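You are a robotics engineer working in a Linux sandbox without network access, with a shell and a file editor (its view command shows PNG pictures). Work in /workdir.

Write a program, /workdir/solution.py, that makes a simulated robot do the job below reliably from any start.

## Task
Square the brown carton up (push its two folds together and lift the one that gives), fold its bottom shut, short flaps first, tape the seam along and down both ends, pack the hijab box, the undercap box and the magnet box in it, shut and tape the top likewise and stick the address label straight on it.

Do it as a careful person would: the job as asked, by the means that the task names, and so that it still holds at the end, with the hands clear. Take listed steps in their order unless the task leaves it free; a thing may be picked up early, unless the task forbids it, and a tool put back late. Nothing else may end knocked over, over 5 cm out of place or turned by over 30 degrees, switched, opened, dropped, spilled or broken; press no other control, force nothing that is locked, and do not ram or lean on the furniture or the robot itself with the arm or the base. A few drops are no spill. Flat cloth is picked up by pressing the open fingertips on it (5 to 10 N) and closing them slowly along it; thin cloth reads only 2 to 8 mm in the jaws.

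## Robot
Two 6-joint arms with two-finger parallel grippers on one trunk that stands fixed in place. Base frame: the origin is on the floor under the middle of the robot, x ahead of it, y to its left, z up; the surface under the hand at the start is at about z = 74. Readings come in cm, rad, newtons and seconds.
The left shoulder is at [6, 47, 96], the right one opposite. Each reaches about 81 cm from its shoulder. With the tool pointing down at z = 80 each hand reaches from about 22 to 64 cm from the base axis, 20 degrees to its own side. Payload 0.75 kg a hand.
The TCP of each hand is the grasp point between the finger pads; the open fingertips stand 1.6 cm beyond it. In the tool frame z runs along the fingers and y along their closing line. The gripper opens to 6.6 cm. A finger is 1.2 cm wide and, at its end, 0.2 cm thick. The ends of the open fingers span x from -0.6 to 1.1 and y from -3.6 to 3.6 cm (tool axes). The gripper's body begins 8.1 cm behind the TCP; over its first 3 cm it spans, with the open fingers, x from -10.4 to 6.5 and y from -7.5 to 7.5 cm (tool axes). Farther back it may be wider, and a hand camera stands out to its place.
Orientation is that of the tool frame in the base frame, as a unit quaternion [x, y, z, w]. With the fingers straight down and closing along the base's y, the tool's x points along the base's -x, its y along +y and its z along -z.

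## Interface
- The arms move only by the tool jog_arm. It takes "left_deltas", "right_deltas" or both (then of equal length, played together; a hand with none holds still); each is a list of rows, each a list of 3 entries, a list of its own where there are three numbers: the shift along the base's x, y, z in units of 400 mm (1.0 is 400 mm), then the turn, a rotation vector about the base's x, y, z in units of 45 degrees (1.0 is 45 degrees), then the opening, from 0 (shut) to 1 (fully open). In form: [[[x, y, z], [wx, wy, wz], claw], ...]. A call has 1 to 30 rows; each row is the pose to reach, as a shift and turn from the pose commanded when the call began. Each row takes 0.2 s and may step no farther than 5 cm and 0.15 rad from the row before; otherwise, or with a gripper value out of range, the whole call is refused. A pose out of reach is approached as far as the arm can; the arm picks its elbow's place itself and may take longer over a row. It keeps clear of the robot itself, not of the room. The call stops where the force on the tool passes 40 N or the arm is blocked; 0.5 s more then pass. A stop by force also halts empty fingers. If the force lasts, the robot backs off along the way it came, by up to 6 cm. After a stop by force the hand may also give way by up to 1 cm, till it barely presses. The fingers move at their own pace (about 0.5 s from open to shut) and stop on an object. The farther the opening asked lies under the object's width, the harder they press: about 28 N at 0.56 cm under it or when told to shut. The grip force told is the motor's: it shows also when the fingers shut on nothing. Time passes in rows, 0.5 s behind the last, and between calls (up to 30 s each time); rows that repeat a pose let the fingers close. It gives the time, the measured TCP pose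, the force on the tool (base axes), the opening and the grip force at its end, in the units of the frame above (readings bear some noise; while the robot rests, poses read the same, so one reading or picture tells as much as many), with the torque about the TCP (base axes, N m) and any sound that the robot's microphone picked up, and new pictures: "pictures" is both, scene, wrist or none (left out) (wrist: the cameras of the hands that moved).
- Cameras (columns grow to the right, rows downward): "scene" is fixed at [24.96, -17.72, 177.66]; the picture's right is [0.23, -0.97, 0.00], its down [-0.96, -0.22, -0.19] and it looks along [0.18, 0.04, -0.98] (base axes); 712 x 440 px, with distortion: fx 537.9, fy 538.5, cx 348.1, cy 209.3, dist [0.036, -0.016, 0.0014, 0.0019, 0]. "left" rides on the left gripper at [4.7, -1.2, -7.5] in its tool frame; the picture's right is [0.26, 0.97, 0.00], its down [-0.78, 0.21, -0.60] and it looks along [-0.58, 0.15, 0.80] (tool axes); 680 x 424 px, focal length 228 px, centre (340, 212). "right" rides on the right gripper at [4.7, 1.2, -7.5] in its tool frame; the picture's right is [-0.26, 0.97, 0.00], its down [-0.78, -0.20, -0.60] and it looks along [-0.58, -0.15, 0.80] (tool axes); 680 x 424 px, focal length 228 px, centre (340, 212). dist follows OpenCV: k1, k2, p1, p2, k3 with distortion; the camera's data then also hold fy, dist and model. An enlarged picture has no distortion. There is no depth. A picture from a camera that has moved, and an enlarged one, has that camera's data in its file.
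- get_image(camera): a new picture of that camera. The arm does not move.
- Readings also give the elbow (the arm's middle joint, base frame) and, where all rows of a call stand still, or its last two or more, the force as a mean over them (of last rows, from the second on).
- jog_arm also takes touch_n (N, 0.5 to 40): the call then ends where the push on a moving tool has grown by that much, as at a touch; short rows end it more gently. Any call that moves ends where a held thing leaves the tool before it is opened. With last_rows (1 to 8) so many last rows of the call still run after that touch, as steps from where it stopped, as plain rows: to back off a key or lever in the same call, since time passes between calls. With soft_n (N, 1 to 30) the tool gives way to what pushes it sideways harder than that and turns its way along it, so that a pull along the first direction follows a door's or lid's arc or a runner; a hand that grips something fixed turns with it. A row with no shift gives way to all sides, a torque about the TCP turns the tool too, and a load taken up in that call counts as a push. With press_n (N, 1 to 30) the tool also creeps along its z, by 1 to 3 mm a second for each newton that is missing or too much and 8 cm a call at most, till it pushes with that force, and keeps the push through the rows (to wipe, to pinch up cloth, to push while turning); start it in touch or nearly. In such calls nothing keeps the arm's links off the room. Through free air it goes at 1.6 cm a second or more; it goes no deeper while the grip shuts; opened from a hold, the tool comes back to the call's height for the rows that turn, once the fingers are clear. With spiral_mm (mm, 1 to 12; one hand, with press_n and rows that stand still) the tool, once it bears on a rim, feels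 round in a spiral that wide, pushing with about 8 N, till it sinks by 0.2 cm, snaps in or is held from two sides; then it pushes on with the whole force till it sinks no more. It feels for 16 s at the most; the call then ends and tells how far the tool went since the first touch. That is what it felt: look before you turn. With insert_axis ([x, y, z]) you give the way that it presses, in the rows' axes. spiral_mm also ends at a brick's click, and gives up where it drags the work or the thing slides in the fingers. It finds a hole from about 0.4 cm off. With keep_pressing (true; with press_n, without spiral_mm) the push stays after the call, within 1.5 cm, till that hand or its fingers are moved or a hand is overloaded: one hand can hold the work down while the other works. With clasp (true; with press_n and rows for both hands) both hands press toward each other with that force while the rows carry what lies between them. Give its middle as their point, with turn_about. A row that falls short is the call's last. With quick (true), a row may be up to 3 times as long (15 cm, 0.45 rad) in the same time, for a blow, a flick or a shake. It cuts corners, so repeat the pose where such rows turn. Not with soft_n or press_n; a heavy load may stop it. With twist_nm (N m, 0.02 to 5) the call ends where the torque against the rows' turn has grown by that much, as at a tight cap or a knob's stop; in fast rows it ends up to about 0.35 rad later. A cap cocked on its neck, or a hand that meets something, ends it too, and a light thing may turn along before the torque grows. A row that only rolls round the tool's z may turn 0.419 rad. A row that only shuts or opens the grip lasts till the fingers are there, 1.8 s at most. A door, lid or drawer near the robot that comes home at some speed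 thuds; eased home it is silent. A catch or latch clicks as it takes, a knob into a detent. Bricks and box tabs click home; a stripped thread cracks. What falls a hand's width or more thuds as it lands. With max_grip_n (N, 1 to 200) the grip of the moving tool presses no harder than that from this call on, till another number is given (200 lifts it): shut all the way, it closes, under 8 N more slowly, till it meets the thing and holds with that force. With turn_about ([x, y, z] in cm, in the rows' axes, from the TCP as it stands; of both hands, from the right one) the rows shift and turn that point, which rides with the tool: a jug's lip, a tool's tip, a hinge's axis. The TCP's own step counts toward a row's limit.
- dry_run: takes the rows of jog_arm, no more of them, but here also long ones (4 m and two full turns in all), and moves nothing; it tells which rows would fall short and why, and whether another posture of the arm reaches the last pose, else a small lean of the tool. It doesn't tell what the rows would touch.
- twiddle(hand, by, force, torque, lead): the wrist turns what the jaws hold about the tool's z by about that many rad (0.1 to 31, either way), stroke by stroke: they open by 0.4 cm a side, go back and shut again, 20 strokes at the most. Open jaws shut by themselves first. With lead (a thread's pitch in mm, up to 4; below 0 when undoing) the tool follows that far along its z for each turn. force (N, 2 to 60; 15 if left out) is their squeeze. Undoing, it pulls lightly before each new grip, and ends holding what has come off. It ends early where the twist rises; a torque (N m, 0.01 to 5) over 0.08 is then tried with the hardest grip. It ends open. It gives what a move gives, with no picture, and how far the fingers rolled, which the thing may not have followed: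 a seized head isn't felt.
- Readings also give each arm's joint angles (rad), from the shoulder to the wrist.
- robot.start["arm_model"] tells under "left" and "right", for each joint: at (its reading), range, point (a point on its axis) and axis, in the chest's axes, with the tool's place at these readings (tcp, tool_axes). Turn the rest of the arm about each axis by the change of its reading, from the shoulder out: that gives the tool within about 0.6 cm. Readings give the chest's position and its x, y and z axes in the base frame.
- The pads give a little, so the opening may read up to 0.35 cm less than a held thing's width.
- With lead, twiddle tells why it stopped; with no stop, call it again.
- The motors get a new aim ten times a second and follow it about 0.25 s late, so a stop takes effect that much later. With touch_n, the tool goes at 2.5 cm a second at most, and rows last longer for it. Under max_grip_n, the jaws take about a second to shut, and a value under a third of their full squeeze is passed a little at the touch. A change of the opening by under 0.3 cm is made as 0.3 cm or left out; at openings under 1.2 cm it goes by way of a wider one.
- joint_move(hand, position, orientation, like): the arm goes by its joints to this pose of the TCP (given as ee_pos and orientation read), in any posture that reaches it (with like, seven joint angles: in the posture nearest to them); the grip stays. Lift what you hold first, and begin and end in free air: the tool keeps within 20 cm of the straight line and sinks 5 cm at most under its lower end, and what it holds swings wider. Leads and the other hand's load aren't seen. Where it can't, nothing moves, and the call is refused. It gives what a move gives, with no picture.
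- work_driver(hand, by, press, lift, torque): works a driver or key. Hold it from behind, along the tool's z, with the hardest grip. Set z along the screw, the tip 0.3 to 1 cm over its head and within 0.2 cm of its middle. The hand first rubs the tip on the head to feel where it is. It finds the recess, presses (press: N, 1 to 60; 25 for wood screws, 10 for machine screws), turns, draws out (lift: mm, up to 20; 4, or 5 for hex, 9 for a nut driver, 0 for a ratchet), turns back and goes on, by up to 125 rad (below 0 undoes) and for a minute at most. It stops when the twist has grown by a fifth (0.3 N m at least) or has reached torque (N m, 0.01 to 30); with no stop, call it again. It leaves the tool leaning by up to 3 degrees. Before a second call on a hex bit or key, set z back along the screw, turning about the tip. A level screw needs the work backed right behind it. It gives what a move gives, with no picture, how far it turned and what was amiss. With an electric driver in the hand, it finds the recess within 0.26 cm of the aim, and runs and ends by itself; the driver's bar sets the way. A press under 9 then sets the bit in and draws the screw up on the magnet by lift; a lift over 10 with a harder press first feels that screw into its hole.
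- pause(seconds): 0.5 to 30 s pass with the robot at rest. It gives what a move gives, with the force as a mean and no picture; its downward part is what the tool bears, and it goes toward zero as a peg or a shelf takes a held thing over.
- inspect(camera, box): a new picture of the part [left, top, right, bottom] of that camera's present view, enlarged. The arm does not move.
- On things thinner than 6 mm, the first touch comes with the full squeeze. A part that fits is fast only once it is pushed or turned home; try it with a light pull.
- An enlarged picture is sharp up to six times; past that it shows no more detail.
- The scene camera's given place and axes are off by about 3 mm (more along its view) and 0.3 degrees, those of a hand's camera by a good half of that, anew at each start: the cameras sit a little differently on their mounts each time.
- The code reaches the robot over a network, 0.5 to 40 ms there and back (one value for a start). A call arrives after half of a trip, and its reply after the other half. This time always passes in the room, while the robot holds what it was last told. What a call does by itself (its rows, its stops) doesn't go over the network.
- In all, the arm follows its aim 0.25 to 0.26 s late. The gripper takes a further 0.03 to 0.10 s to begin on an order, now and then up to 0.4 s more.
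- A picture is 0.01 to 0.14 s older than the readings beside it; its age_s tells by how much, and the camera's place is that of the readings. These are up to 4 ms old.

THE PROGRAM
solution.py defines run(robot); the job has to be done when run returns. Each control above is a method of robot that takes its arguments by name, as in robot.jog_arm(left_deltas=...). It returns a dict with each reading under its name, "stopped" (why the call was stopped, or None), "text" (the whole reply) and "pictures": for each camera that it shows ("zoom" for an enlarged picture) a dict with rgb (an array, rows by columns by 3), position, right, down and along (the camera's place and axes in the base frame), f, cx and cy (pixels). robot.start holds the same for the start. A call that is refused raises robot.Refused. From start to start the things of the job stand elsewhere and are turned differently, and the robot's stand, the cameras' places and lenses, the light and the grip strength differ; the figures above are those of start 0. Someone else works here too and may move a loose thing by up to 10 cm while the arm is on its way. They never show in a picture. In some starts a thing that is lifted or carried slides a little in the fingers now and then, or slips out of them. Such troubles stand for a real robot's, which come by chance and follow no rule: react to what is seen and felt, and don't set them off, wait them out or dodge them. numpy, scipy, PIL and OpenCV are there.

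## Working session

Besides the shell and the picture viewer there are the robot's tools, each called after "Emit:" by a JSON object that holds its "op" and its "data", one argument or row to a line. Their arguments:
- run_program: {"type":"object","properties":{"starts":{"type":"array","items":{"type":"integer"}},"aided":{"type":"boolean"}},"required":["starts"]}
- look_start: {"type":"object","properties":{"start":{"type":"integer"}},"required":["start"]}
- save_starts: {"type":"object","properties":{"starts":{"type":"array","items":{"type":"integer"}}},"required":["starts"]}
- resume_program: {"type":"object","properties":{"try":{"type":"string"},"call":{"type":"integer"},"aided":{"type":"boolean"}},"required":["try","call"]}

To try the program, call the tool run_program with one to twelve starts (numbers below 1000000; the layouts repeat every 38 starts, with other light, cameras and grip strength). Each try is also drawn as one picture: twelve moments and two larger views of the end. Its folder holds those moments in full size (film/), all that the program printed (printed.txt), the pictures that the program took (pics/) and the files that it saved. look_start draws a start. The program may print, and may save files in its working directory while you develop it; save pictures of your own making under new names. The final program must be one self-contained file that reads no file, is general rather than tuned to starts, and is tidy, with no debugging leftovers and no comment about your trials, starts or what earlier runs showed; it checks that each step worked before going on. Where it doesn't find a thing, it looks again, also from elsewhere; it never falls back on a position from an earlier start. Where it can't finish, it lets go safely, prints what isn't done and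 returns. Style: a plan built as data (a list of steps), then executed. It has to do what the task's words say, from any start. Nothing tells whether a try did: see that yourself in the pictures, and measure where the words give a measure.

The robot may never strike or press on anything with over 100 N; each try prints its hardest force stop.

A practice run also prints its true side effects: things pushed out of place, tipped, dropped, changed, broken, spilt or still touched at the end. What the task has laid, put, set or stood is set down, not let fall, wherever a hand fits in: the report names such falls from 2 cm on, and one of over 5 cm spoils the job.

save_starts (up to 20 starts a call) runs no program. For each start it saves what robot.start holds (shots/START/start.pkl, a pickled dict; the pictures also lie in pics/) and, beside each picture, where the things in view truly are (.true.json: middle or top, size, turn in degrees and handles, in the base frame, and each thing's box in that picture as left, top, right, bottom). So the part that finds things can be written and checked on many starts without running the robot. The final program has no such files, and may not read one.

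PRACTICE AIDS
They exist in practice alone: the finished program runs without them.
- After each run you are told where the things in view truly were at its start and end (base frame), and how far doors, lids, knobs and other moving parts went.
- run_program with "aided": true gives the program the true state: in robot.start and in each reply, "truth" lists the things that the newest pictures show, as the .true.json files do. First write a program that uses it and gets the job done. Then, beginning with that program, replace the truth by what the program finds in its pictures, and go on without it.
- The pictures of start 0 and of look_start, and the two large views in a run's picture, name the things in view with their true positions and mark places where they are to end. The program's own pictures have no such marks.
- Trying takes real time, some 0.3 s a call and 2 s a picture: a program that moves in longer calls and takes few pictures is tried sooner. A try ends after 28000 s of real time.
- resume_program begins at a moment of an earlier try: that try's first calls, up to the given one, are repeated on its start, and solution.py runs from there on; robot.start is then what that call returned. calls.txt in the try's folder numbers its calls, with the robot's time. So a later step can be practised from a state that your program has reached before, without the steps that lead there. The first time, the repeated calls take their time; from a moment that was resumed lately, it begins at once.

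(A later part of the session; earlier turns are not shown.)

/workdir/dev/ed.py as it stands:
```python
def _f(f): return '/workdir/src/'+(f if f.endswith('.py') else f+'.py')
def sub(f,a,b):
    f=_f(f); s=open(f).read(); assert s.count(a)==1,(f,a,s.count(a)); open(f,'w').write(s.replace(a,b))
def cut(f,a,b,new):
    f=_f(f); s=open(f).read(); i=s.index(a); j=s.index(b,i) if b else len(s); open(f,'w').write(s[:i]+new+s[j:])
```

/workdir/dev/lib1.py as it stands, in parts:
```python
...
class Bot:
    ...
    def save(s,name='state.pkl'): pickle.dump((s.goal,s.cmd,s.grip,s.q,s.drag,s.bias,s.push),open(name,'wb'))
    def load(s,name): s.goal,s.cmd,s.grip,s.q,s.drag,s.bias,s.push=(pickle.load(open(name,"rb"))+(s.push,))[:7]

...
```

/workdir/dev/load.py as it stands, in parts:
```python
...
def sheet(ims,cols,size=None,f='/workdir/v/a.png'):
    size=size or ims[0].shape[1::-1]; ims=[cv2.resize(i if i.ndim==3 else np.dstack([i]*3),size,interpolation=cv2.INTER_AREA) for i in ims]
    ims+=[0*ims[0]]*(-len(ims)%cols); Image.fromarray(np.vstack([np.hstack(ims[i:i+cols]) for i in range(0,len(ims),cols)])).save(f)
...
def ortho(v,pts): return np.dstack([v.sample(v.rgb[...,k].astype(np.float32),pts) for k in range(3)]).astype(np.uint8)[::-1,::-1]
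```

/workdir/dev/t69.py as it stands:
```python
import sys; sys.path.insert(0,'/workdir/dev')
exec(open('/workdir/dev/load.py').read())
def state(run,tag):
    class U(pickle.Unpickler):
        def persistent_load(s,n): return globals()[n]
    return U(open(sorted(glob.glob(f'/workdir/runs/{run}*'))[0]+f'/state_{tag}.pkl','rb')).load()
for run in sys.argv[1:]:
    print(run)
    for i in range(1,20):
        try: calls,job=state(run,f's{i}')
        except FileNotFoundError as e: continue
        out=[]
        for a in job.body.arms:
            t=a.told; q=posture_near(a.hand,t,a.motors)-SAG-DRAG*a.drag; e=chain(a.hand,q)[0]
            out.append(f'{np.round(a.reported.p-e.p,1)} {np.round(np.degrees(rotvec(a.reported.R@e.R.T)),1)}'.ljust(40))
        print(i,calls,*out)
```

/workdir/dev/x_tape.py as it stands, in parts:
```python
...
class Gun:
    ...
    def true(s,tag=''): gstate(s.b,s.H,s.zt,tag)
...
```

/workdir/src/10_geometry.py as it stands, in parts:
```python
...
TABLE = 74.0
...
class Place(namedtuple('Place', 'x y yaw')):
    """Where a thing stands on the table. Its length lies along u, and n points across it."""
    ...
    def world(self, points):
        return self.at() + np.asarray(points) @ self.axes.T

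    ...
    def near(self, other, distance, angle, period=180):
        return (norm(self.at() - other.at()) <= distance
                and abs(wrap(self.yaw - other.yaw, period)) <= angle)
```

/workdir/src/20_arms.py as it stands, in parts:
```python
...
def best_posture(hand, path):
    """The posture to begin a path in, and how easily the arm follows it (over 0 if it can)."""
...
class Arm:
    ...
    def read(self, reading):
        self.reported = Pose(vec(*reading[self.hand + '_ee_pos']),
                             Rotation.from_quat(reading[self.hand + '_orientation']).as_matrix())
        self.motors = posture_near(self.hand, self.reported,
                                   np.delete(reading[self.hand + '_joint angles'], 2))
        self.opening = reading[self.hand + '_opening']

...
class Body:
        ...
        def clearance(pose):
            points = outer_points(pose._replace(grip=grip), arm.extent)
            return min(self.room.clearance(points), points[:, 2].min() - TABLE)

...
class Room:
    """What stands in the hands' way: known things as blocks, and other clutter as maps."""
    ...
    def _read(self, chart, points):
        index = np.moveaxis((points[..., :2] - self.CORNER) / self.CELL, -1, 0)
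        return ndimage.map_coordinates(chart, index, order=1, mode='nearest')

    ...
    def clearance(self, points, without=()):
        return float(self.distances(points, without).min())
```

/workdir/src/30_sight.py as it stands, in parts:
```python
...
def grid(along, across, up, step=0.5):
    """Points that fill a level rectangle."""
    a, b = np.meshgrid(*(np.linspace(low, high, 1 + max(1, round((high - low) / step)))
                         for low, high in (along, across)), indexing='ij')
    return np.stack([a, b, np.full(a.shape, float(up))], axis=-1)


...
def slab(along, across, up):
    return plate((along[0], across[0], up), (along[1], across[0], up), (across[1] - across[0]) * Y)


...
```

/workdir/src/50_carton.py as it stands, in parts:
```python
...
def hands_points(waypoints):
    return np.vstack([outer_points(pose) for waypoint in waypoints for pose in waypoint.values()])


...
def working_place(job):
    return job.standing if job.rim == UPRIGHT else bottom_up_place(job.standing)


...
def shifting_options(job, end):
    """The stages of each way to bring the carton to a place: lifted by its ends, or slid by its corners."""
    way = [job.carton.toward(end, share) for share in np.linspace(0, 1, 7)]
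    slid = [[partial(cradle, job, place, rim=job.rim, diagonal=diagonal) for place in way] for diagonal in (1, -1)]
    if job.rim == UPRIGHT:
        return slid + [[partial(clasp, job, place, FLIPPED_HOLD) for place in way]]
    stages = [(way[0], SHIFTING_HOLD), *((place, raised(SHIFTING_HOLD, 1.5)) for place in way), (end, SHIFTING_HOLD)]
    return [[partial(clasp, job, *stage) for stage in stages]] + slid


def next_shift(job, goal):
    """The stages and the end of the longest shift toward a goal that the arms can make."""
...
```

```bash
cd /workdir/dev; cat > t74.py <<'E'
import sys; sys.argv=sys.argv[:1]
exec(open('/workdir/dev/t69.py').read())
def ease(job,stages):
    waypoints = [stages[0](4)] + [stage() for stage in stages]
    room = job.room.clearance(hands_points(waypoints), ['carton'])
    return [round(x,2) for x in (room / 10, *(best_posture(arm.hand, [waypoint[arm] for waypoint in waypoints])[1] for arm in job.body.arms))]
def kind(st): return ('A' if st[0].keywords.get('diagonal')==1 else 'B') if st[0].func is cradle else 'C'
def sim(job,start,goal):
    job.carton=start; o=''
    for _ in range(4):
        st,end=next_shift(job,goal); e=min(ease(job,st)); o+=kind(st)+('' if e>-0.03 else f'({e:.2f})')
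        if e<-0.2: return o+'X'
        job.carton=end
        if end.near(goal,.1,.1): return o
    return o+'x'
for run in ('146_start0','146_start2','146_start4'):
    for tag,g in (('s6',taping_place),('s9',lambda j:j.flipping),('s10',lambda j:j.standing),('s16',taping_place)):
        _,job=state(run,tag); goal=g(job); st,end=next_shift(job,goal); print(run,tag,np.round(job.carton),np.round(goal),kind(st),end.near(goal,.1,.1),ease(job,st))
for tag in ('s5','s15'):
    _,job=state('146_start2',tag); goal=working_place(job); print(tag,goal)
    for dx,dy in ((0,0),(9,0),(-6,0),(0,9),(0,-9),(7,7),(7,-7)):
        print((dx,dy),*[sim(job,Place(goal.x+dx,goal.y+dy,goal.yaw+d),goal).ljust(14) for d in (-60,-45,-30,-15,0,15,30,45,60)])
E
time python t74.py
```

```text
146_start0 s6 [ 37.  -5. -55.] [ 37. -16. -47.] C True [0.02, np.float64(0.29), np.float64(0.2)]
146_start0 s9 [ 38. -15. -45.] [ 41 -10 -73] A True [0.71, 0.13, np.float64(0.31)]
146_start0 s10 [ 42. -10. -73.] [ 37  -6 -50] A True [-0.01, 0.1, np.float64(0.42)]
146_start0 s16 [ 37.  -6. -48.] [ 37. -16. -47.] A True [0.59, np.float64(0.37), np.float64(0.5)]
146_start2 s6 [ 38.  -6. -56.] [ 37. -16. -47.] C True [0.02, np.float64(0.31), np.float64(0.2)]
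146_start2 s9 [ 37. -16. -49.] [ 42  -7 -73] A True [0.72, 0.21, np.float64(0.26)]
146_start2 s10 [ 42.  -7. -74.] [ 37  -4 -49] A True [-0.01, np.float64(0.17), np.float64(0.36)]
146_start2 s16 [ 36.  -6. -46.] [ 37. -16. -47.] A True [0.55, np.float64(0.37), np.float64(0.5)]
146_start4 s6 [ 37.  -6. -52.] [ 37. -16. -47.] A True [1.01, np.float64(0.42), np.float64(0.56)]
146_start4 s9 [ 38. -17. -46.] [ 42  -7 -73] A True [0.81, 0.21, np.float64(0.26)]
146_start4 s10 [ 42.  -7. -74.] [ 37  -4 -49] A True [0.4, np.float64(0.17), np.float64(0.36)]
146_start4 s16 [ 37.  -5. -50.] [ 37. -16. -47.] A True [0.59, np.float64(0.37), np.float64(0.5)]
s5 Place(x=37, y=-6, yaw=-52)
(0, 0) C(-0.05)       C              C              C              A              A              A              A(-0.05)       A(-0.60)X     
(9, 0) B(-0.12)C(-0.05) C(-0.05)       C              C              A              A              A              A(-0.73)X      A(-1.44)X     
(-6, 0) B(-0.03)C      C              C              C              A              A              A(-0.03)       A(-0.03)       A(-0.05)      
(0, 9) BC             C              C              C              A              A              A              A(-0.22)X      A(-0.99)X     
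(0, -9) C(-0.18)       C              C              C              A              A              A(-0.14)       A(-0.21)X      A(-0.32)X     
(7, 7) B(-0.05)C(-0.04) C(-0.05)       C              C              A              A              A              A(-0.77)X      A(-1.52)X     
(7, -7) B(-0.34)X      C              C              C              A              A              A              A(-0.38)X      A(-1.04)X     
s15 Place(x=37, y=-4, yaw=-49)
(0, 0) B(-0.08)CA     CCA            A              A              A              A              A(-0.12)       A(-0.31)X      A(-0.79)X     
(9, 0) B(-0.18)C(-0.18)A C(-0.29)X      C(-0.10)A      A              A              A              A(-0.13)       A(-0.91)X      A(-1.62)X     
(-6, 0) B(-0.31)X      CC(-0.18)A     C(-0.25)X      A(-0.03)       A              A(-0.15)       A(-0.31)X      A(-0.40)X      A(-0.40)X     
(0, 9) B(-0.08)CA     CCA            A              A              A              A              A(-0.12)       A(-0.44)X      A(-1.21)X     
(0, -9) B(-0.08)CA     CCA            A              A              A              A              A(-0.12)       A(-0.31)X      A(-0.47)X     
(7, 7) B(-0.24)X      C(-0.27)X      CCA            A(-0.05)       A              A              A(-0.17)       A(-0.98)X      A(-1.73)X     
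(7, -7) BC(-0.12)A     C(-0.14)A      CA             A              A              A              A              A(-0.54)X      A(-1.19)X     
real	0m17.639s
user	0m16.300s
sys	0m0.375s
```

```bash
cd /workdir/dev; python - <<'E'
from ed import *
sub('50_carton','''    """The stages of each way to bring the carton to a place: lifted by its ends, or slid by its corners."""
''','''    """The stages of each way to bring the carton to a place: lifted by its ends, or slid by its corners.

    Pressed at its corners, a carton with no flap folded would collapse.
    """
''')
sub('50_carton','''    return [[partial(clasp, job, *stage) for stage in stages]] + slid
''','''    return [[partial(clasp, job, *stage) for stage in stages]] + (slid if job.flaps.left > 45 else [])
''')
sub('50_carton','''        room = job.room.clearance(hands_points(waypoints), ['carton'])
''','''        room = job.room.clearance(hands_points(waypoints), ['carton']) + 1.5
''')
E
sed -i "s/\['carton'\])/['carton'])+1.5/" t74.py; python t74.py | sed 's/np.float64//g' | head -20; cd ..; ./sm 146_start0 200 30; ./lg 146_start0 170 | sed -n '/^>> 1 /,/^>> 2/p;/^>> 8 /,/^>> 14/p' | grep -v "squeeze\|confirm" | head -70
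```

```text
146_start0 s6 [ 37.  -5. -55.] [ 37. -16. -47.] C True [0.17, (0.29), (0.2)]
146_start0 s9 [ 38. -15. -45.] [ 41 -10 -73] A True [0.86, 0.13, (0.31)]
146_start0 s10 [ 42. -10. -73.] [ 37  -6 -50] A True [0.14, 0.1, (0.42)]
146_start0 s16 [ 37.  -6. -48.] [ 37. -16. -47.] A True [0.74, (0.37), (0.5)]
146_start2 s6 [ 38.  -6. -56.] [ 37. -16. -47.] C True [0.17, (0.31), (0.2)]
146_start2 s9 [ 37. -16. -49.] [ 42  -7 -73] C True [-0.01, (0.44), (0.15)]
146_start2 s10 [ 42.  -7. -74.] [ 37  -4 -49] A True [0.14, (0.17), (0.36)]
146_start2 s16 [ 36.  -6. -46.] [ 37. -16. -47.] A True [0.7, (0.37), (0.5)]
146_start4 s6 [ 37.  -6. -52.] [ 37. -16. -47.] C True [0.07, (0.29), (0.19)]
146_start4 s9 [ 38. -17. -46.] [ 42  -7 -73] A True [0.96, 0.21, (0.26)]
146_start4 s10 [ 42.  -7. -74.] [ 37  -4 -49] A True [0.55, (0.17), (0.36)]
146_start4 s16 [ 37.  -5. -50.] [ 37. -16. -47.] A True [0.74, (0.37), (0.5)]
s5 Place(x=37, y=-6, yaw=-52)
(0, 0) C              C              C              C              C              A              A              A(-0.05)       A(-0.60)X     
(9, 0) B(-0.12)C      C              C              C              A              A              A              A(-0.73)X      A(-1.44)X     
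(-6, 0) B(-0.03)C      C              C              C              A              A              A(-0.03)       A(-0.03)       A(-0.05)      
(0, 9) CC             C              C              C              C              A              A              A(-0.22)X      A(-0.99)X     
(0, -9) C(-0.18)       C              C              C              C              A              A(-0.14)       A(-0.21)X      A(-0.32)X     
(7, 7) B(-0.05)C      C              C              C              A              A              A              A(-0.77)X      A(-1.52)X     
(7, -7) B(-0.34)X      C              C              C              A              A              A              A(-0.38)X      A(-1.04)X     
146_start0: 355 lines; END [] 1748.7 09:54:49
 [6 216] XX call 257 Trouble(the tape gun has slid in the fingers) run_tape:2080 < tape_seam:2155
 [6 216] XX call 294 Trouble(the tape gun has slid in the fingers) run_tape:2080 < tape_seam:2155
 [10 428] !! call 438 stopped in row 1 (left hand): the held thing left the tool 
 [10 428] !! call 440 stopped in row 2 (right hand): the held thing left the tool 
 [11 465] !! call 476 stopped in row 5 (left hand): the held thing left the tool 
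 [11 465] XX call 476 Trouble(the hijab box does not come up) take_box:2356 < pack:2478
 [14 591] !! call 599 stopped in row 12 (left hand): the force on the tool passed its limit at 47 N 
 [14 591] XX call 599 Trouble(the arm stopped (stopped in row 12 (left hand): the force on the tool passed its limit at 47 N)) move:436 < fold_short_flaps:1737
 [14 591] !! call 613 stopped in row 4 (left hand): the held thing left the tool 
 [15 623] XX call 644 Trouble(the long flaps do not fold down) fold_long_flaps:1818
 [15 623] !! call 657 stopped in row 3 (right hand): the held thing left the tool 
 [15 623] XX call 658 Trouble(the hands do not get hold of the carton) move_carton:1656 < shift_carton:1697 < fold_long_flaps:1812
 [15 623] !! call 679 stopped in row 8 (right hand): the held thing left the tool 
 [16 707] !! call 747 heard: snap, rip
 [16 707] XX call 787 Trouble(the tape does not cover the seam and both ends) tape_seam:2158
>> 1 move the boxes out of the way call 60 t=91
   look_closely hijab box [48.3 -4.1 2.9] exp [48.4 -4 -0.5] TRUE ([48.5 -4.2 75.9] 1 0)
   hold_now slid [-0.1 0 0.3] [0 -0.6 0] open 5.44
   look_closely magnet box [33.8 18.5 47.3] exp [33.8 18.9 43.8] TRUE ([33.9 18.7 75.3] 44 0)
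   hold_now slid [-0.2 -0 -0] [0 -1 0] open 4.37
   look_closely undercap box [34.2 5.8 153.9] exp [34.1 6.3 148] TRUE ([34.2 6.2 75.7] -29 0)
   hold_now slid [-0.1 0 0.1] [0 -0 0] open 4.85
>> 2 square the carton up call 117 t=182
>> 8 see that the boxes are out of the way call 389 t=763
>> 9 turn the carton over call 393 t=767
   stand ([37.6 -15.5 -45.1] (90 90 90 90 0)) TRUE [37.6 -15.8 -45] {fbf: 90 rbf: 91 rw: 88 bbf: 90 lbf: 92} (86.6 90)
   stand None TRUE [41.2 -9.6 -73] {rbf: 91 rw: 88 fbf: 90 bbf: 90} (86.6 90)
   stand None TRUE [41.2 -9.6 -73] {rbf: 91 rw: 88 fbf: 90 bbf: 90} (86.6 90)
   stand None TRUE [41.2 -9.6 -73] {rbf: 91 rw: 88 fbf: 90 bbf: 90} (86.6 90)
   stand None TRUE [41.2 -9.6 -73] {rbf: 91 rw: 88 fbf: 90 bbf: 90} (86.6 90)
   stand ([41 -9 -71.1] (90 90 90 90 0)) TRUE [41.2 -9.6 -73] {fbf: 90 rbf: 91 bbf: 90 lbf: 92 rw: 88 bw: 92 lw: 88 ftf: 1 btf: 1} (86.6 90)
   stand ([41.7 -10.1 -73] (0 0 0 0 0)) TRUE [42 -9.6 -74] {rtf: 0 btf: 1 rw: 88} (79.2 90)
>> 10 spread the long top flaps call 428 t=843
   stand ([41.7 -10.1 -73.3] (0 0 0 0 0)) TRUE [42 -9.6 -74] {rtf: 0 btf: 1 rw: 88} (79.2 90)
   !! call 438 stopped in row 1 (left hand): the held thing left the tool 
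   !! call 440 stopped in row 2 (right hand): the held thing left the tool 
   stand ([37.2 -6.2 -48.4] (0 0 0 0 0)) TRUE [37.3 -5.9 -49] {btf: 1 bw: 92} (79.2 90)
   stand ([36.7 -6.7 -45.2] (-42 0 -42 0 0)) TRUE [36.9 -6.6 -46] {btf: -43 bw: 92} (79.2 90)
>> 11 pack the hijab box call 465 t=919
   stand ([36.7 -6.8 -45.4] (-42 0 -42 0 0)) TRUE [36.9 -6.6 -46] {btf: -43 bw: 92} (79.2 90)
   look_closely hijab box [43.9 16.4 107.8] exp [43.6 17 103.6] TRUE ([43.7 16.6 75.9] -76 0)
   !! call 476 stopped in row 5 (left hand): the held thing left the tool 
XX call 476 Trouble(the hijab box does not come up) take_box:2356 < pack:2478
   stand ([36.7 -6.8 -45.4] (-42 0 -42 0 0)) TRUE [36.9 -6.6 -46] {btf: -43 bw: 92} (79.2 90)
   look_closely hijab box [43.4 16.8 108.1] exp [43 17.4 103.7] TRUE ([43.2 16.9 75.9] -75 0)
   hold_now slid [-2.2 0 1.2] [0 1.8 -0] open 5.4
   packed [-0.6 1.8 0] -1
>> 12 pack the undercap box call 505 t=1000
   stand ([37.3 -5.8 -46.4] (-42 0 -42 0 0)) TRUE [37.4 -5.6 -48] {btf: -42 bw: 92} (79.2 90)
   look_closely undercap box [32.1 22 15.1] exp [32.2 22.2 16.7] TRUE ([32.4 21.9 75.7] -168 0)
   hold_now slid [-0.1 0 0.1] [0 -4.1 0] open 4.85
   look_closely magnet box [50.8 22.3 -90.2] exp [50.8 22.3 -90.2] TRUE ([50.7 22 75.3] -93 0)
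   hold_now slid [-0.1 -0 -0.1] [0 -1.7 0] open 4.37
   look_closely undercap box [42.7 19.8 120.7] exp [42.3 20.3 117.9] TRUE ([42.4 20 75.7] -62 0)
   hold_now slid [-0.2 -0 -0.1] [-0 -0 0] open 4.85
   packed [-0.2 0.1 0] -4
>> 13 pack the magnet box call 567 t=1104
   stand ([37.3 -5.8 -46.6] (-42 0 -42 0 0)) TRUE [37.4 -5.6 -48] {btf: -42 bw: 92} (79.2 90)
   look_closely magnet box [30.3 20.4 74.1] exp [30.4 21.2 68.3] TRUE ([30.5 20.9 75.3] -109 0)
   hold_now slid [0.4 0 1.7] [-0 27.8 -0] open 4.37
   packed [-0.7 -0.2 0] -11
>> 14 fold the short top flaps call 591 t=1152
```

View /workdir/runs/146_start0/film.png

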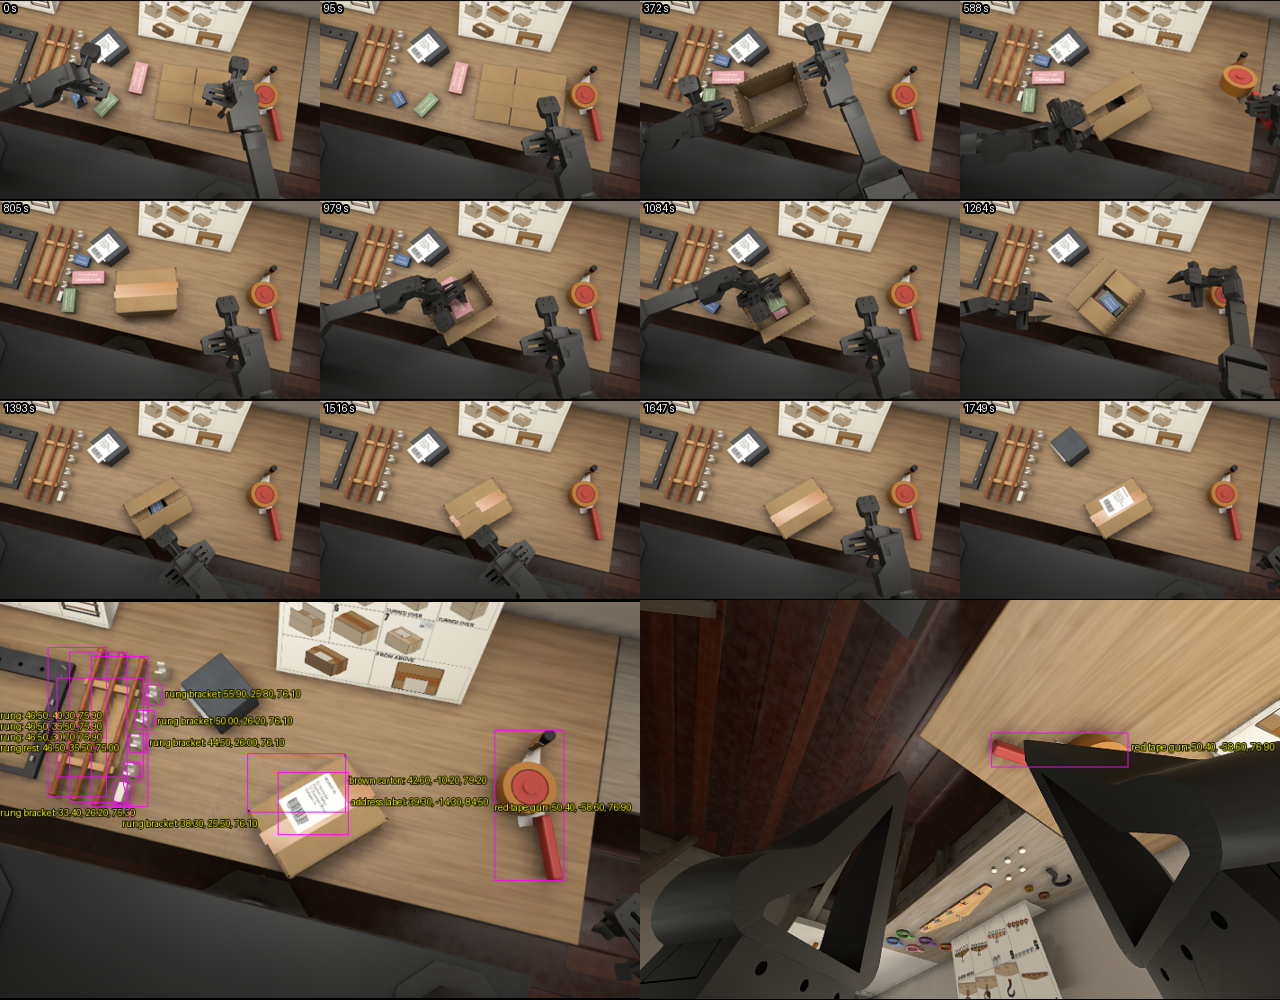

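```bash
cd /workdir; cat src/70_parking.py; sed -n '1,39p;76,179p' src/75_boxes.py
```

```text
# --------------------------------------------------------------------------------------------
# Making room: the boxes wait where they are out of the way and can be taken to be packed
# --------------------------------------------------------------------------------------------

# How far the fingers are tilted along the box, and how far along it they hold it.
Grasp = namedtuple('Grasp', 'tilt along')
SPREAD = 34


def on_box(box, grasp, place=Place(0, 0, 0)):
    return Pose(place.at(grasp.along, 0, box.size[2] - 0.6), lean(place.u, grasp.tilt), 1)


def packing_grasp(box):
    """The grasp that keeps the hand's camera inside the wall when the box lies across the carton."""
    return Grasp(22, min(3.0, box.size[0] / 2 - 3.2))


def descent_points(pose):
    return np.vstack([outer_points(moved(pose, up * Z)) for up in (0, 5)])


def can_reach(job, pose, without, spare=0.4):
    """Whether the left hand can come down to a pose."""
    if slack('left', pose) < 3.5:
        return False
    points = descent_points(pose)
    return (job.room.clearance(points, without) > spare and points[:, 2].min() > TABLE + 0.2
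            and best_posture('left', [moved(pose, 6 * Z), pose])[1] > -0.03)


def possible_grasps(job, box, place, without):
    """The grasps that take a box from a place, each with the way round that it goes with."""
    far = box.size[0] / 2 - 2.2
    for spare, tilt, along, way in itertools.product((1.0, 0.4), (0, 15, -15, 28, -28, 40), (0, -far, far),
                                                     place.both_ways()):
        if can_reach(job, on_box(box, Grasp(tilt, along), way), without, spare):
            yield Grasp(tilt, along), way


def footprint(box):
    length, width, _ = box.size
    return grid((-length / 2, length / 2), (-width / 2, width / 2), 1, 1.4).reshape(-1, 3)


def drag_plan(job, box):
    """The shut fingers' pose on a box and a shift that brings it to where it can be grasped, or None."""
    start = job.boxes[box]
    home = bearing(SHOULDER['left'] - start.at())
    for length, turned in itertools.product((4, 7, 10, 13), (0, 30, -30, 60, -60, 90, -90, 130, -130)):
        shift = length * heading(home + turned)
        end = Place(*(start.at() + shift)[:2], start.yaw)
        swept = np.vstack([start.toward(end, share).world(footprint(box)) for share in (0.3, 0.6, 1)])
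        if (job.room.clearance(swept, [box.name]) < 0.6 or job.room.elbow_room(swept).min() < 0.5
                or not any(possible_grasps(job, box, end, [box.name]))):
            continue
        for tilt, roll, swing in itertools.product((20, 35, 48), (0, 90, -90), (0, 20, -20)):
            pose = tip_at(start.at(up=box.size[2]), lean(-heading(home + swing), tilt, roll), 0)
            if all(can_reach(job, moved(pose, share * shift), [box.name]) for share in (0, 0.5, 1)):
                return pose, shift
    return None


def open_carton(place):
    return Block(place, 2 * END, 2 * (SIDE + FLAP * sin_cos(SPREAD)[0]), UPRIGHT + FLAP)


def needed_points(job):
    """The low points that the carton and the hands take up until the boxes are packed."""
    points = [standing_points(job, job.standing)]
    if job.rim != UPRIGHT:
        points.append(flipping_points(job, job.flipping))
    if job.rim is None:
        slide = [job.carton.toward(job.squaring, share) for share in np.linspace(0, 1, 6)]
        points += [squaring_points(job, job.squaring)] + [flat_points(place) for place in slide]
    points = np.vstack(points)
    return points[points[:, 2] < TABLE + 4.8]


class Spots:
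    """The places where a box could wait if it were the only one: its own first, then the roomiest."""

    def __init__(self, job, box):
        room, needed = job.room, spatial.cKDTree(needed_points(job)[:, :2])
        hold = on_box(box, packing_grasp(box))
        self.body, self.hand = Place(0, 0, 0).world(footprint(box)), descent_points(hold)
        self.places = np.array(job.boxes[box].both_ways() + list(itertools.product(
            np.arange(26.5, 58), np.arange(6, 42), range(0, 360, 15))))
        self.spare = np.full(len(self.places), 1.0)
        self._need(4.0, [hold.p - WRIST_TO_TCP * hold.R[:, 2]],
                   lambda wrists: ARM_LENGTH - np.linalg.norm(wrists - SHOULDER['left'], axis=-1))
        self._need(0.5, self.body, room.elbow_room)
        self._need(0.7, self.body, partial(room.distances, without=MOVABLE))
        self._need(1.0, self.body, lambda points: needed.query(points[..., :2])[0])
        self._need(1.0, self.hand, partial(block_distance, open_carton(job.standing)))
        self._need(0.5, self.hand, partial(room.distances, without=MOVABLE))
        own = (self.places[:, :2] == job.boxes[box][:2]).all(axis=1)
        away = np.linalg.norm(self.places[:, :2] - job.standing[:2], axis=1)
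        self.places = self.places[np.argsort(-(9 * own + self.spare + away / 100))]

    def _world(self, points):
        (x, y, z), (middle_x, middle_y, yaw) = np.transpose(points), self.places.T[..., None]
        sin, cos = np.sin(np.radians(yaw)), np.cos(np.radians(yaw))
        return np.stack(np.broadcast_arrays(middle_x + x * cos - y * sin, middle_y + x * sin + y * cos, z),
                        axis=-1)

    def _need(self, least, points, distance):
        spare = np.minimum(self.spare, distance(self._world(points)).min(axis=1) - least)
        self.places, self.spare = self.places[spare > 0], spare[spare > 0]

    def clear_of(self, beside, under_hand):
        """Those that keep the box clear of some blocks, and the hand that takes it of others."""
        good = np.ones(len(self.places), bool)
        for blocks, points, least in ((beside, self.body, 1.2), (under_hand, self.hand, 0.7)):
            for block in blocks:
                good &= block_distance(block, self._world(points)).min(axis=1) > least
        return [Place(*place) for place in self.places[good]]


def parking_plan(job, spots, settled):
    """Moves that bring all boxes to spots where none blocks the hand's way to another, or None.

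    settled holds the pose from which each box that already has its spot will be taken.
    """
    for box in [box for box in spots if box not in settled]:
        start, tried, order = job.boxes[box], [], BOXES.index(box)
        grasps = list(itertools.islice(possible_grasps(job, box, start, [box.name]), 6))
        hands = np.vstack([descent_points(settled[other]) for other in BOXES[:order] if other in settled]
                          + [ZERO])
        for goal in spots[box].clear_of(
                [job.room.blocks[other.name] for other in job.boxes if other != box],
                [job.room.blocks[other.name] for other in BOXES[order:] if other in settled]):
            stays, hold = goal.near(start, 0.01, 0.01), on_box(box, packing_grasp(box), goal)
            if len(tried) == 16 or not (stays or grasps):
                break
            if (any(goal.near(place, 2.5, 25) for place in tried)
                    or block_distance(Block(goal, *box.size), hands).min() < 0.7
                    or best_posture('left', [moved(hold, 6 * Z), hold])[1] < 0.05):
                continue
            moves = ((box, grasp, way, end) for grasp, way in grasps for end in goal.both_ways()
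                     if can_reach(job, on_box(box, grasp, end), [box.name]))
            moves = [] if stays else list(itertools.islice(moves, 1))
            if stays or moves:
                tried.append(goal)
                note_box(job, box, goal)
                rest = parking_plan(job, spots, {**settled, box: hold})
                note_box(job, box, start)
                if rest is not None:
                    return moves + rest
    return [] if len(settled) == len(spots) else None
# --------------------------------------------------------------------------------------------
# Moving and packing the boxes
# --------------------------------------------------------------------------------------------

BOX_WEIGHT, BOX_GRIP = 1.0, 20
FLOOR = 0.35


def holds_box(job, box):
    return abs(job.left.opening - box.size[1] + 0.1) < 0.45


def look_closely(job, box, place):
    """The box's place as the left hand's camera sees it, if it is still about there."""
    seen = fit_box(job.wrist_view(job.left), box, place, 2, 18)
    return seen[0] if seen and seen[0].near(place, 1.6, 15) else None


def take_box(job, box, grasp, place):
    """Picks a box up. Gives the TCP's pose in the box's axes."""
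    body, arm, pose = job.body, job.left, on_box(box, grasp, place)
    body.reach(arm, moved(pose, 7 * Z), pose)
    body.shift(arm, -2.5 * Z)
    body.settle(arm)
    place = look_closely(job, box, place)
    if not place:
        body.shift(arm, 5 * Z)
        raise Trouble(f'the {box.name} is no longer where it was')
    pose = on_box(box, grasp, place)
    body.go(arm, moved(pose, 3 * Z), speed=1)
    body.settle(arm)
    body.go(arm, pose, speed=1)
    if arm.lag()[2] < -0.9:
        body.shift(arm, 7 * Z)
        raise Trouble(f'the fingers do not get round the {box.name}')
    body.go(arm, Pose(grip=0), hold=7, max_grip_n=BOX_GRIP)
    hold = Pose(place.local(arm.pose.p) * (1, 0, 1), on_box(box, grasp).R)
    corners = np.vstack(cuboid(box.size)[1:])
    arm.carry(-hold.p @ hold.R, BOX_WEIGHT, (box.size[2] / 2 * Z - hold.p) @ hold.R, (corners - hold.p) @ hold.R)
    body.shift(arm, 8 * Z, speed=2)


def drag_box(job, box, pose, shift):
    body, arm = job.body, job.left
    body.reach(arm, moved(pose, 6 * Z), pose, moved(pose, shift))
    body.go(arm, moved(pose, 3 * Z))
    body.settle(arm)
    if look_closely(job, box, job.boxes[box]):
        body.go(arm, pose, pose._replace(push=-5 * Z), speed=1)
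        body.go(arm, moved(pose, shift)._replace(push=-5 * Z + 2 * unit(shift)), speed=0.8)
    body.go(arm, Pose(push=ZERO), Pose(arm.goal.p + 7 * Z), speed=2)


def choose_parking(job, boxes):
    """Chooses the places for the work on the carton. Gives the moves of boxes that they call for."""
    standing = [job.standing] if job.rim else standing_places(job)
    flipping = [job.flipping] if job.rim == UPRIGHT else flipping_places(job)
    for job.flipping, job.standing in itertools.product(flipping, standing):
        moves = parking_plan(job, {box: Spots(job, box) for box in boxes}, {})
        if moves is not None:
            return moves
    raise Trouble('there is no room for the boxes beside the carton')


def boxes_stayed(job):
    """Looks for the boxes, and tells whether they are where they were left."""
    noted = dict(job.boxes)
    find_boxes(job)
    return all(job.boxes[box].near(place, 2, 20) for box, place in noted.items())


def make_room(job):
    """Brings the boxes out of the way of the work on the carton, and within reach to be packed."""
    find_boxes(job)
    for _ in range(7):
        stuck = [box for box, place in job.boxes.items()
                 if not any(possible_grasps(job, box, place, MOVABLE[1:]))]
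        drags = [(box, *drag) for box in stuck for drag in [drag_plan(job, box)] if drag]
        moves = [] if drags else choose_parking(job, [box for box in job.boxes if box not in stuck])
        if drags:
            drag_box(job, *drags[0])
        for box, grasp, start, goal in moves:
            set_box_down(job, box, take_box(job, box, grasp, start), goal)
        if (not (moves or drags) or boxes_stayed(job)) and not stuck:
            return
    raise Trouble('a box is out of reach')


def keep_room(job):
    if not boxes_stayed(job):
        make_room(job)


def packing_path(job, box, hold, level):
    """The held box's way down into the middle of the carton, where it lies across it.

    The hand leans as far as it must to reach, so that the box lands on its near lower edge.
    """
    place, half = job.carton, box.size[1] / 2

    def pose(way, up):
        for angle in range(0, 41):
            axes = turn(-place.n, angle) @ way.axes
            edge = place.at(-half + 0.22 * min(max(angle - 17, 0), up * 3), 0, level + up)
            leaning = holding_at(hold, edge + half * turn(-place.n, angle) @ place.u, axes)
            if slack('left', leaning) > 3.6:
                break
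        return leaning

    paths = [[pose(way, up) for up in np.linspace(20 - level, 0, 9)]
             for way in place._replace(yaw=place.yaw - 90).both_ways()]
    paths.sort(key=lambda path: abs(path[-1].R[:, 2] @ place.u))
    return max(paths, key=lambda path: min(-0.02, best_posture('left', path)[1]))


def pack(job, box):
    """Lays a box across the middle of the carton, on the boxes that are in it."""
    body, arm, grasp = job.body, job.left, packing_grasp(box)
    level = FLOOR + sum(other.size[2] for other in BOXES if other not in job.boxes)
    shift_carton(job, job.standing, 2.5, 7)
    for _ in range(2):
        find_box(job, box)
        ways = [way for way in job.boxes[box].both_ways()
                if can_reach(job, on_box(box, grasp, way), [box.name], 0.1)]
        if ways:
            break
        make_room(job)
    else:
        raise Trouble(f'the hand cannot take the {box.name} to pack it')
    hold = take_box(job, box, grasp, ways[0])
    body.reach(arm, *packing_path(job, box, hold, level))
    confirm_carton(job)
    path = packing_path(job, box, hold_now(job, box, hold), level)
    body.go(arm, *path[:3], speed=1.5)
    body.settle(arm, times=2)
    body.go(arm, *path[3:], moved(path[-1], -0.4 * Z), speed=0.8)
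    let_go(job)
    body.go(arm, *path[-2::-1], speed=1.5)
    across = job.carton._replace(yaw=job.carton.yaw + 90)
    seen, _ = job.find(f'{box.name} in the carton', lambda view: fit_box(view, box, across, 3, 15, level),
                       across.at(up=level), 12)
    log('   packed', rnd(job.carton.local(seen.at())), round(seen.yaw - across.yaw))
    del job.boxes[box]
```

```bash
cd /workdir; ls runs/146_start0/pics/*.png | xargs -n1 basename | awk -F_ '$1>=70 && $1<=160' | tr '\n' ' '; python - <<'E'
import glob
from PIL import Image, ImageDraw
fs=[f for f in sorted(glob.glob('/workdir/runs/146_start0/pics/*scene.png')) if 60<=int(f.split('/')[-1][:3])<=330]
ims=[]
for f in fs[:24]:
    im=Image.open(f).convert('RGB').crop((90,110,290,290)); ImageDraw.Draw(im).text((2,2),f.split('/')[-1][:3],fill=(255,255,0)); ims.append(im)
W=Image.new('RGB',(200*6,180*((len(ims)+5)//6)))
for i,im in enumerate(ims): W.paste(im,(i%6*200,i//6*180))
W.save('/workdir/v/a.png')
E
```

```text
070_scene.png 071_scene.png 073_scene.png 075_scene.png 076_scene.png 077_scene.png 082_left.png 090_left.png 101_left.png 109_left.png 120_left.png 129_left.png 137_scene.png 138_scene.png 139_scene.png 141_scene.png 144_scene.png 150_scene.png 153_scene.png 158_scene.png 
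```

View /workdir/v/a.png

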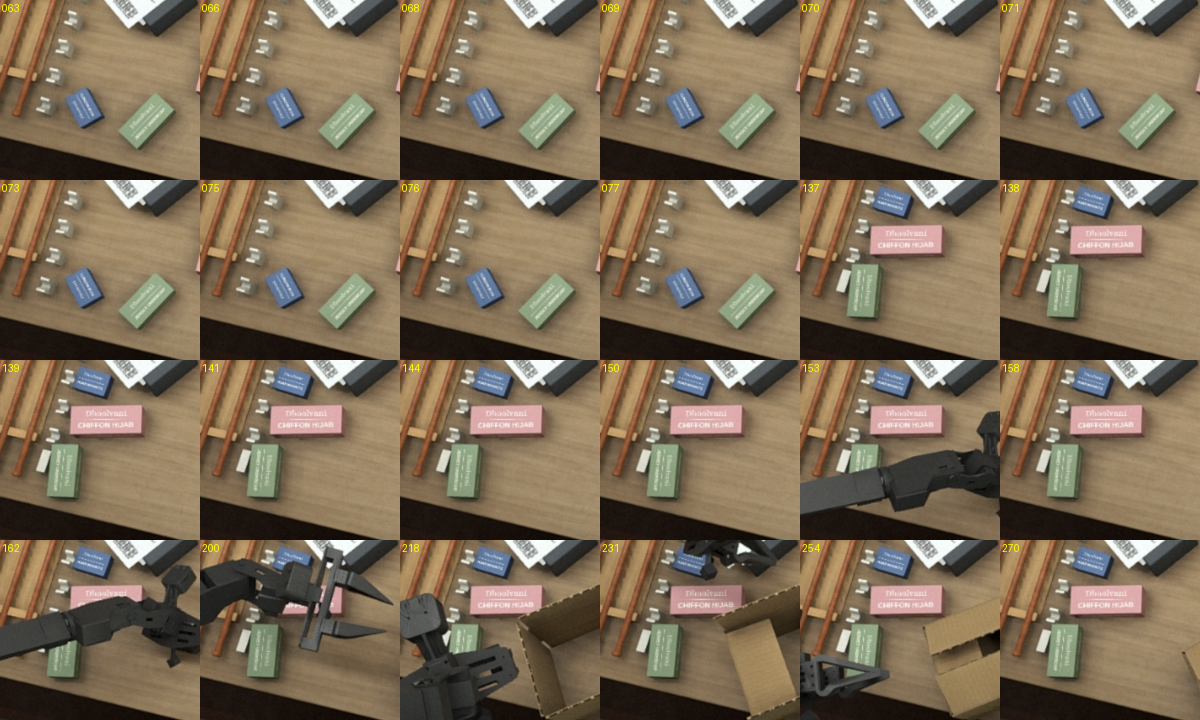

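```bash
cd /workdir/dev; cat > t75.py <<'E'
import sys; args=sys.argv[1:]; sys.argv=sys.argv[:1]
exec(open('/workdir/dev/t69.py').read())
ims=[]
for run in args:
    _,job=state(run,'s1'); room=job.room; s=int(run.split('start')[1])
    pts=grid((22,66),(8,44),TABLE,0.1)
    im=ortho(job.scene,pts).copy()
    d=room._read(room.clutter[Room.LOW],pts)[::-1,::-1]
    im[(d>0.2)&(d<0.33)]=(0,255,255)
    tr_=[t for t in json.load(open(glob.glob(f'/workdir/shots/{s}/pics/*scene.true.json')[0])) if 'bracket' in t['name']]
    for t in tr_:
        P=Place(*t['centre'][:2],t['yaw']); c=P.world(slab((-t['size'][0]/2,t['size'][0]/2),(-t['size'][1]/2,t['size'][1]/2),0))
        cv2.polylines(im,[np.array([((44-y)*10,(66-x)*10) for x,y,_ in c]).astype(np.int32)],True,(255,0,0),1)
    print(run,[(t['centre'],t['size']) for t in tr_[:2]])
    ims.append(im)
sheet(ims,3)
E
ls ../runs/*/state_s1.pkl | cut -d/ -f3 | tr '\n' ' '; python t75.py 146_start0 146_start2 146_start4 146_start5 146_start6 146_start9
```

```text
103_start1 103_start2 103_start3 103_start4 116_start1 116_start2 116_start3 116_start4 122_start1 122_start2 122_start3 122_start4 130_start3 130_start5 130_start6 130_start7 131_start3 131_start5 131_start6 131_start7 139_start3 139_start5 139_start7 139_start8 146_start0 146_start2 146_start4 146_start5 146_start6 146_start9 Traceback (most recent call last):
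  File "/workdir/dev/t75.py", line 10, in <module>
    tr_=[t for t in json.load(open(glob.glob(f'/workdir/shots/{s}/pics/*scene.true.json')[0])) if 'bracket' in t['name']]
                                                                                                               ~^^^^^^^^
TypeError: string indices must be integers, not 'str'
```

View /workdir/v/a.png

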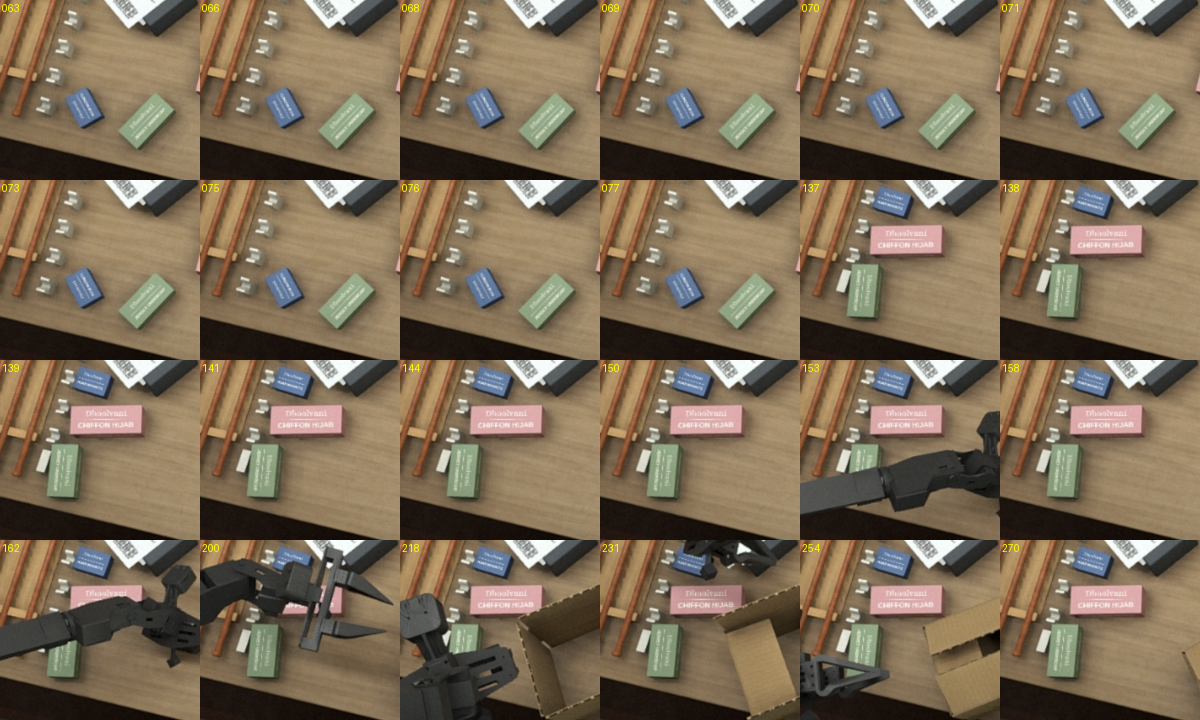

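```bash
cd /workdir/dev; cat layouts.py | head -20; python - <<'E'
s=open('t75.py').read()
s=s.replace("json.load(open(glob.glob(f'/workdir/shots/{s}/pics/*scene.true.json')[0]))","json.load(open(glob.glob(f'/workdir/shots/{s}/pics/*scene.true.json')[0]))['things']")
open('t75.py','w').write(s)
E
python t75.py 146_start0 146_start2 146_start4 146_start5 146_start6 146_start9
```

```text
import json,glob,pickle,numpy as np,cv2,math
def things(s):
    o={}
    for f in sorted(glob.glob(f'/workdir/shots/{s}/pics/*.true.json')):
        for t in json.load(open(f))['things']:
            o[(t['name'],tuple(t.get('centre',t.get('top'))))]=t
    return list(o.values())
def get(s,n):
    for t in things(s):
        if t['name']==n: return t
if __name__=='__main__':
    k=2.1; W,H=int(125*k),int(75*k)
    im=np.full((H*7,W*6,3),255,np.uint8)
    names=set()
    for s in range(38):
        ox,oy=(s%6)*W,(s//6)*H
        P=lambda x,y:(int(ox+(55-y)*k),int(oy+(88-x)*k))
        cv2.rectangle(im,(ox,oy),(ox+W,oy+H),(0,0,0),1); cv2.putText(im,str(s),(ox+3,oy+12),0,.45,(0,0,0))
        cv2.line(im,P(26,55),P(26,-70),(200,200,200)); cv2.line(im,P(20,0),P(80,0),(220,220,220))
        for t in things(s):
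146_start0 [([32.5, 25.5, 76.1], [1.6, 2.6, 4.2]), ([38.3, 25.5, 76.1], [1.6, 2.6, 4.2])]
146_start2 [([32.5, 35.5, 76.1], [1.6, 2.6, 4.2])]
146_start4 [([32.5, 40.5, 76.1], [1.6, 2.6, 4.2]), ([38.3, 40.5, 76.1], [1.6, 2.6, 4.2])]
146_start5 [([37.5, 35.5, 76.1], [1.6, 2.6, 4.2]), ([43.3, 35.5, 76.1], [1.6, 2.6, 4.2])]
146_start6 []
146_start9 [([32.5, 35.5, 76.1], [1.6, 2.6, 4.2]), ([38.3, 35.5, 76.1], [1.6, 2.6, 4.2])]
```

View /workdir/v/a.png

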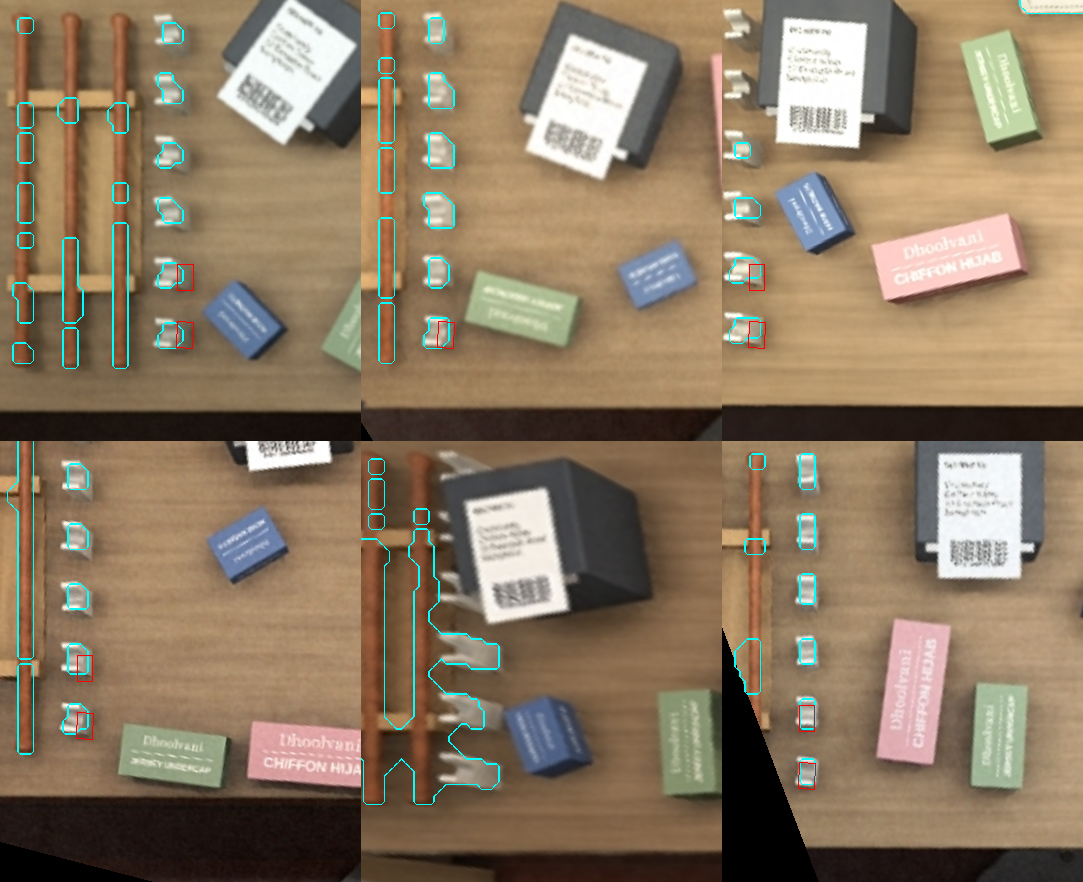

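```bash
cd /workdir/dev; grep -l "choose_parking\|make_room" t*.py; cat $(grep -l "choose_parking\|make_room" t*.py | sort -V | tail -1)
```

```text
t31.py
from load import *
import time
EDGE={1:30,15:30,29:30,31:30,26:35}
def mock(s):
    j=Job.__new__(Job); j.room=Room(); j.left,j.right='left','right'; j.boxes={}; j.rim=None; j.room.edge=EDGE.get(s,25)
    T=things(s); D={t['name']:t for t in T}; P=lambda t:Place(*t['centre'][:2],t['yaw'])
    if 'brown carton' in D: j.carton=P(D['brown carton'])
    else: j.carton=fit_flat_carton(View(pic(tucked().get(s) or f'/workdir/shots/{s}/pics/000_scene.png')),Place(42,-14,-90),16,42); print(j.carton)
    j.room.blocks['carton']=Block(j.carton.shifted(WIDTH/2),LENGTH+WIDTH,2*TUBE,1.3)
    l=P(D['address label']); j.label=l._replace(yaw=wrap(l.yaw+90,180))
    j.room.blocks['feeder']=Block(j.label.shifted(2.6),12,12,FEEDER_HEIGHT); j.room.blocks['label']=Block(j.label,*LABEL_SIZE,FEEDER_HEIGHT)
    g=json.load(open('/workdir/dev/guns.json'))[str(s)]
    if g: j.gun=Place(*g); note_gun(j)
    for b in BOXES: note_box(j,b,P(D[b.name]))
    by=next((t['centre'][1] for t in T if 'bracket' in t['name']),36)
    c=j.room.cells(); low=(c[...,1]>by-1.5)&(c[...,0]>j.room.edge+5)&(c[...,0]<j.room.edge+40)
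    j.room.chart(low,c[...,0]>70,~low&(c[...,0]>j.room.edge))
    return j
def outline_(im,place,l,w,col,P): cv2.polylines(im,[np.array([P(p) for p in place.world(slab((-l/2,l/2),(-w/2,w/2),0))])],True,col,1,cv2.LINE_AA)
if __name__=='__main__':
  ims=[]
  for s in (map(int,sys.argv[1:]) if sys.argv[1:] else range(38)):
    t0=time.time(); j=mock(s); j.squaring=squaring_place(j); o=f'{s:2} sq {j.squaring.y} '
    first=dict(j.boxes)
    for k in range(5):
      stuck=[b for b in BOXES if not any(possible_grasps(j,b,j.boxes[b],MOVABLE[1:]))]
      d=next(((b,d) for b in stuck for d in [drag_plan(j,b)] if d),None)
      if d: b,(p,sh)=d; o+=f'drag {b.name[0]} {sh[:2].round()} '; note_box(j,b,Place(*(j.boxes[b].at()+sh)[:2],j.boxes[b].yaw)); continue
      try: plan=choose_parking(j,[b for b in BOXES if b not in stuck])
      except Trouble: plan=None
      need=needed_points(j); o+=f'| {j.standing.y} {j.flipping.y} of {[p.y for p in flipping_places(j)]}'
      for b,g,w,e in plan or []: note_box(j,b,e); o+=f' {b.name[0]}{g.tilt} '
      if not stuck or not plan: break
    if plan is None or stuck: o+=' STUCK '+str([len(list(possible_grasps(j,b,j.boxes[b],[b.name]))) for b in BOXES])
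    im=np.full((180,240,3),255,np.uint8); P=lambda p:(int((50-p[1])*3.5),int((70-p[0])*3.5))
    im[j.room.free[(np.arange(180)[:,None]/-3.5*2+110).astype(int),(np.arange(240)[None]/-3.5*2+270).astype(int)]==0]=200
    for p in need: cv2.circle(im,P(p),1,(255,200,120),-1)
    for b in BOXES: outline_(im,first[b],*b.size[:2],(170,170,170),P)
    print(o,f'{time.time()-t0:.1f}s',flush=True)
    for b,col in zip(BOXES,((255,0,120),(0,160,0),(0,0,255))): outline_(im,j.boxes[b],*b.size[:2],col,P)
    f=j.room.blocks['feeder']; outline_(im,f.place,12,12,(0,0,0),P); cv2.putText(im,str(s),(3,14),0,.5,(0,0,0),1); ims.append(im)
  sheet(ims,7)
```

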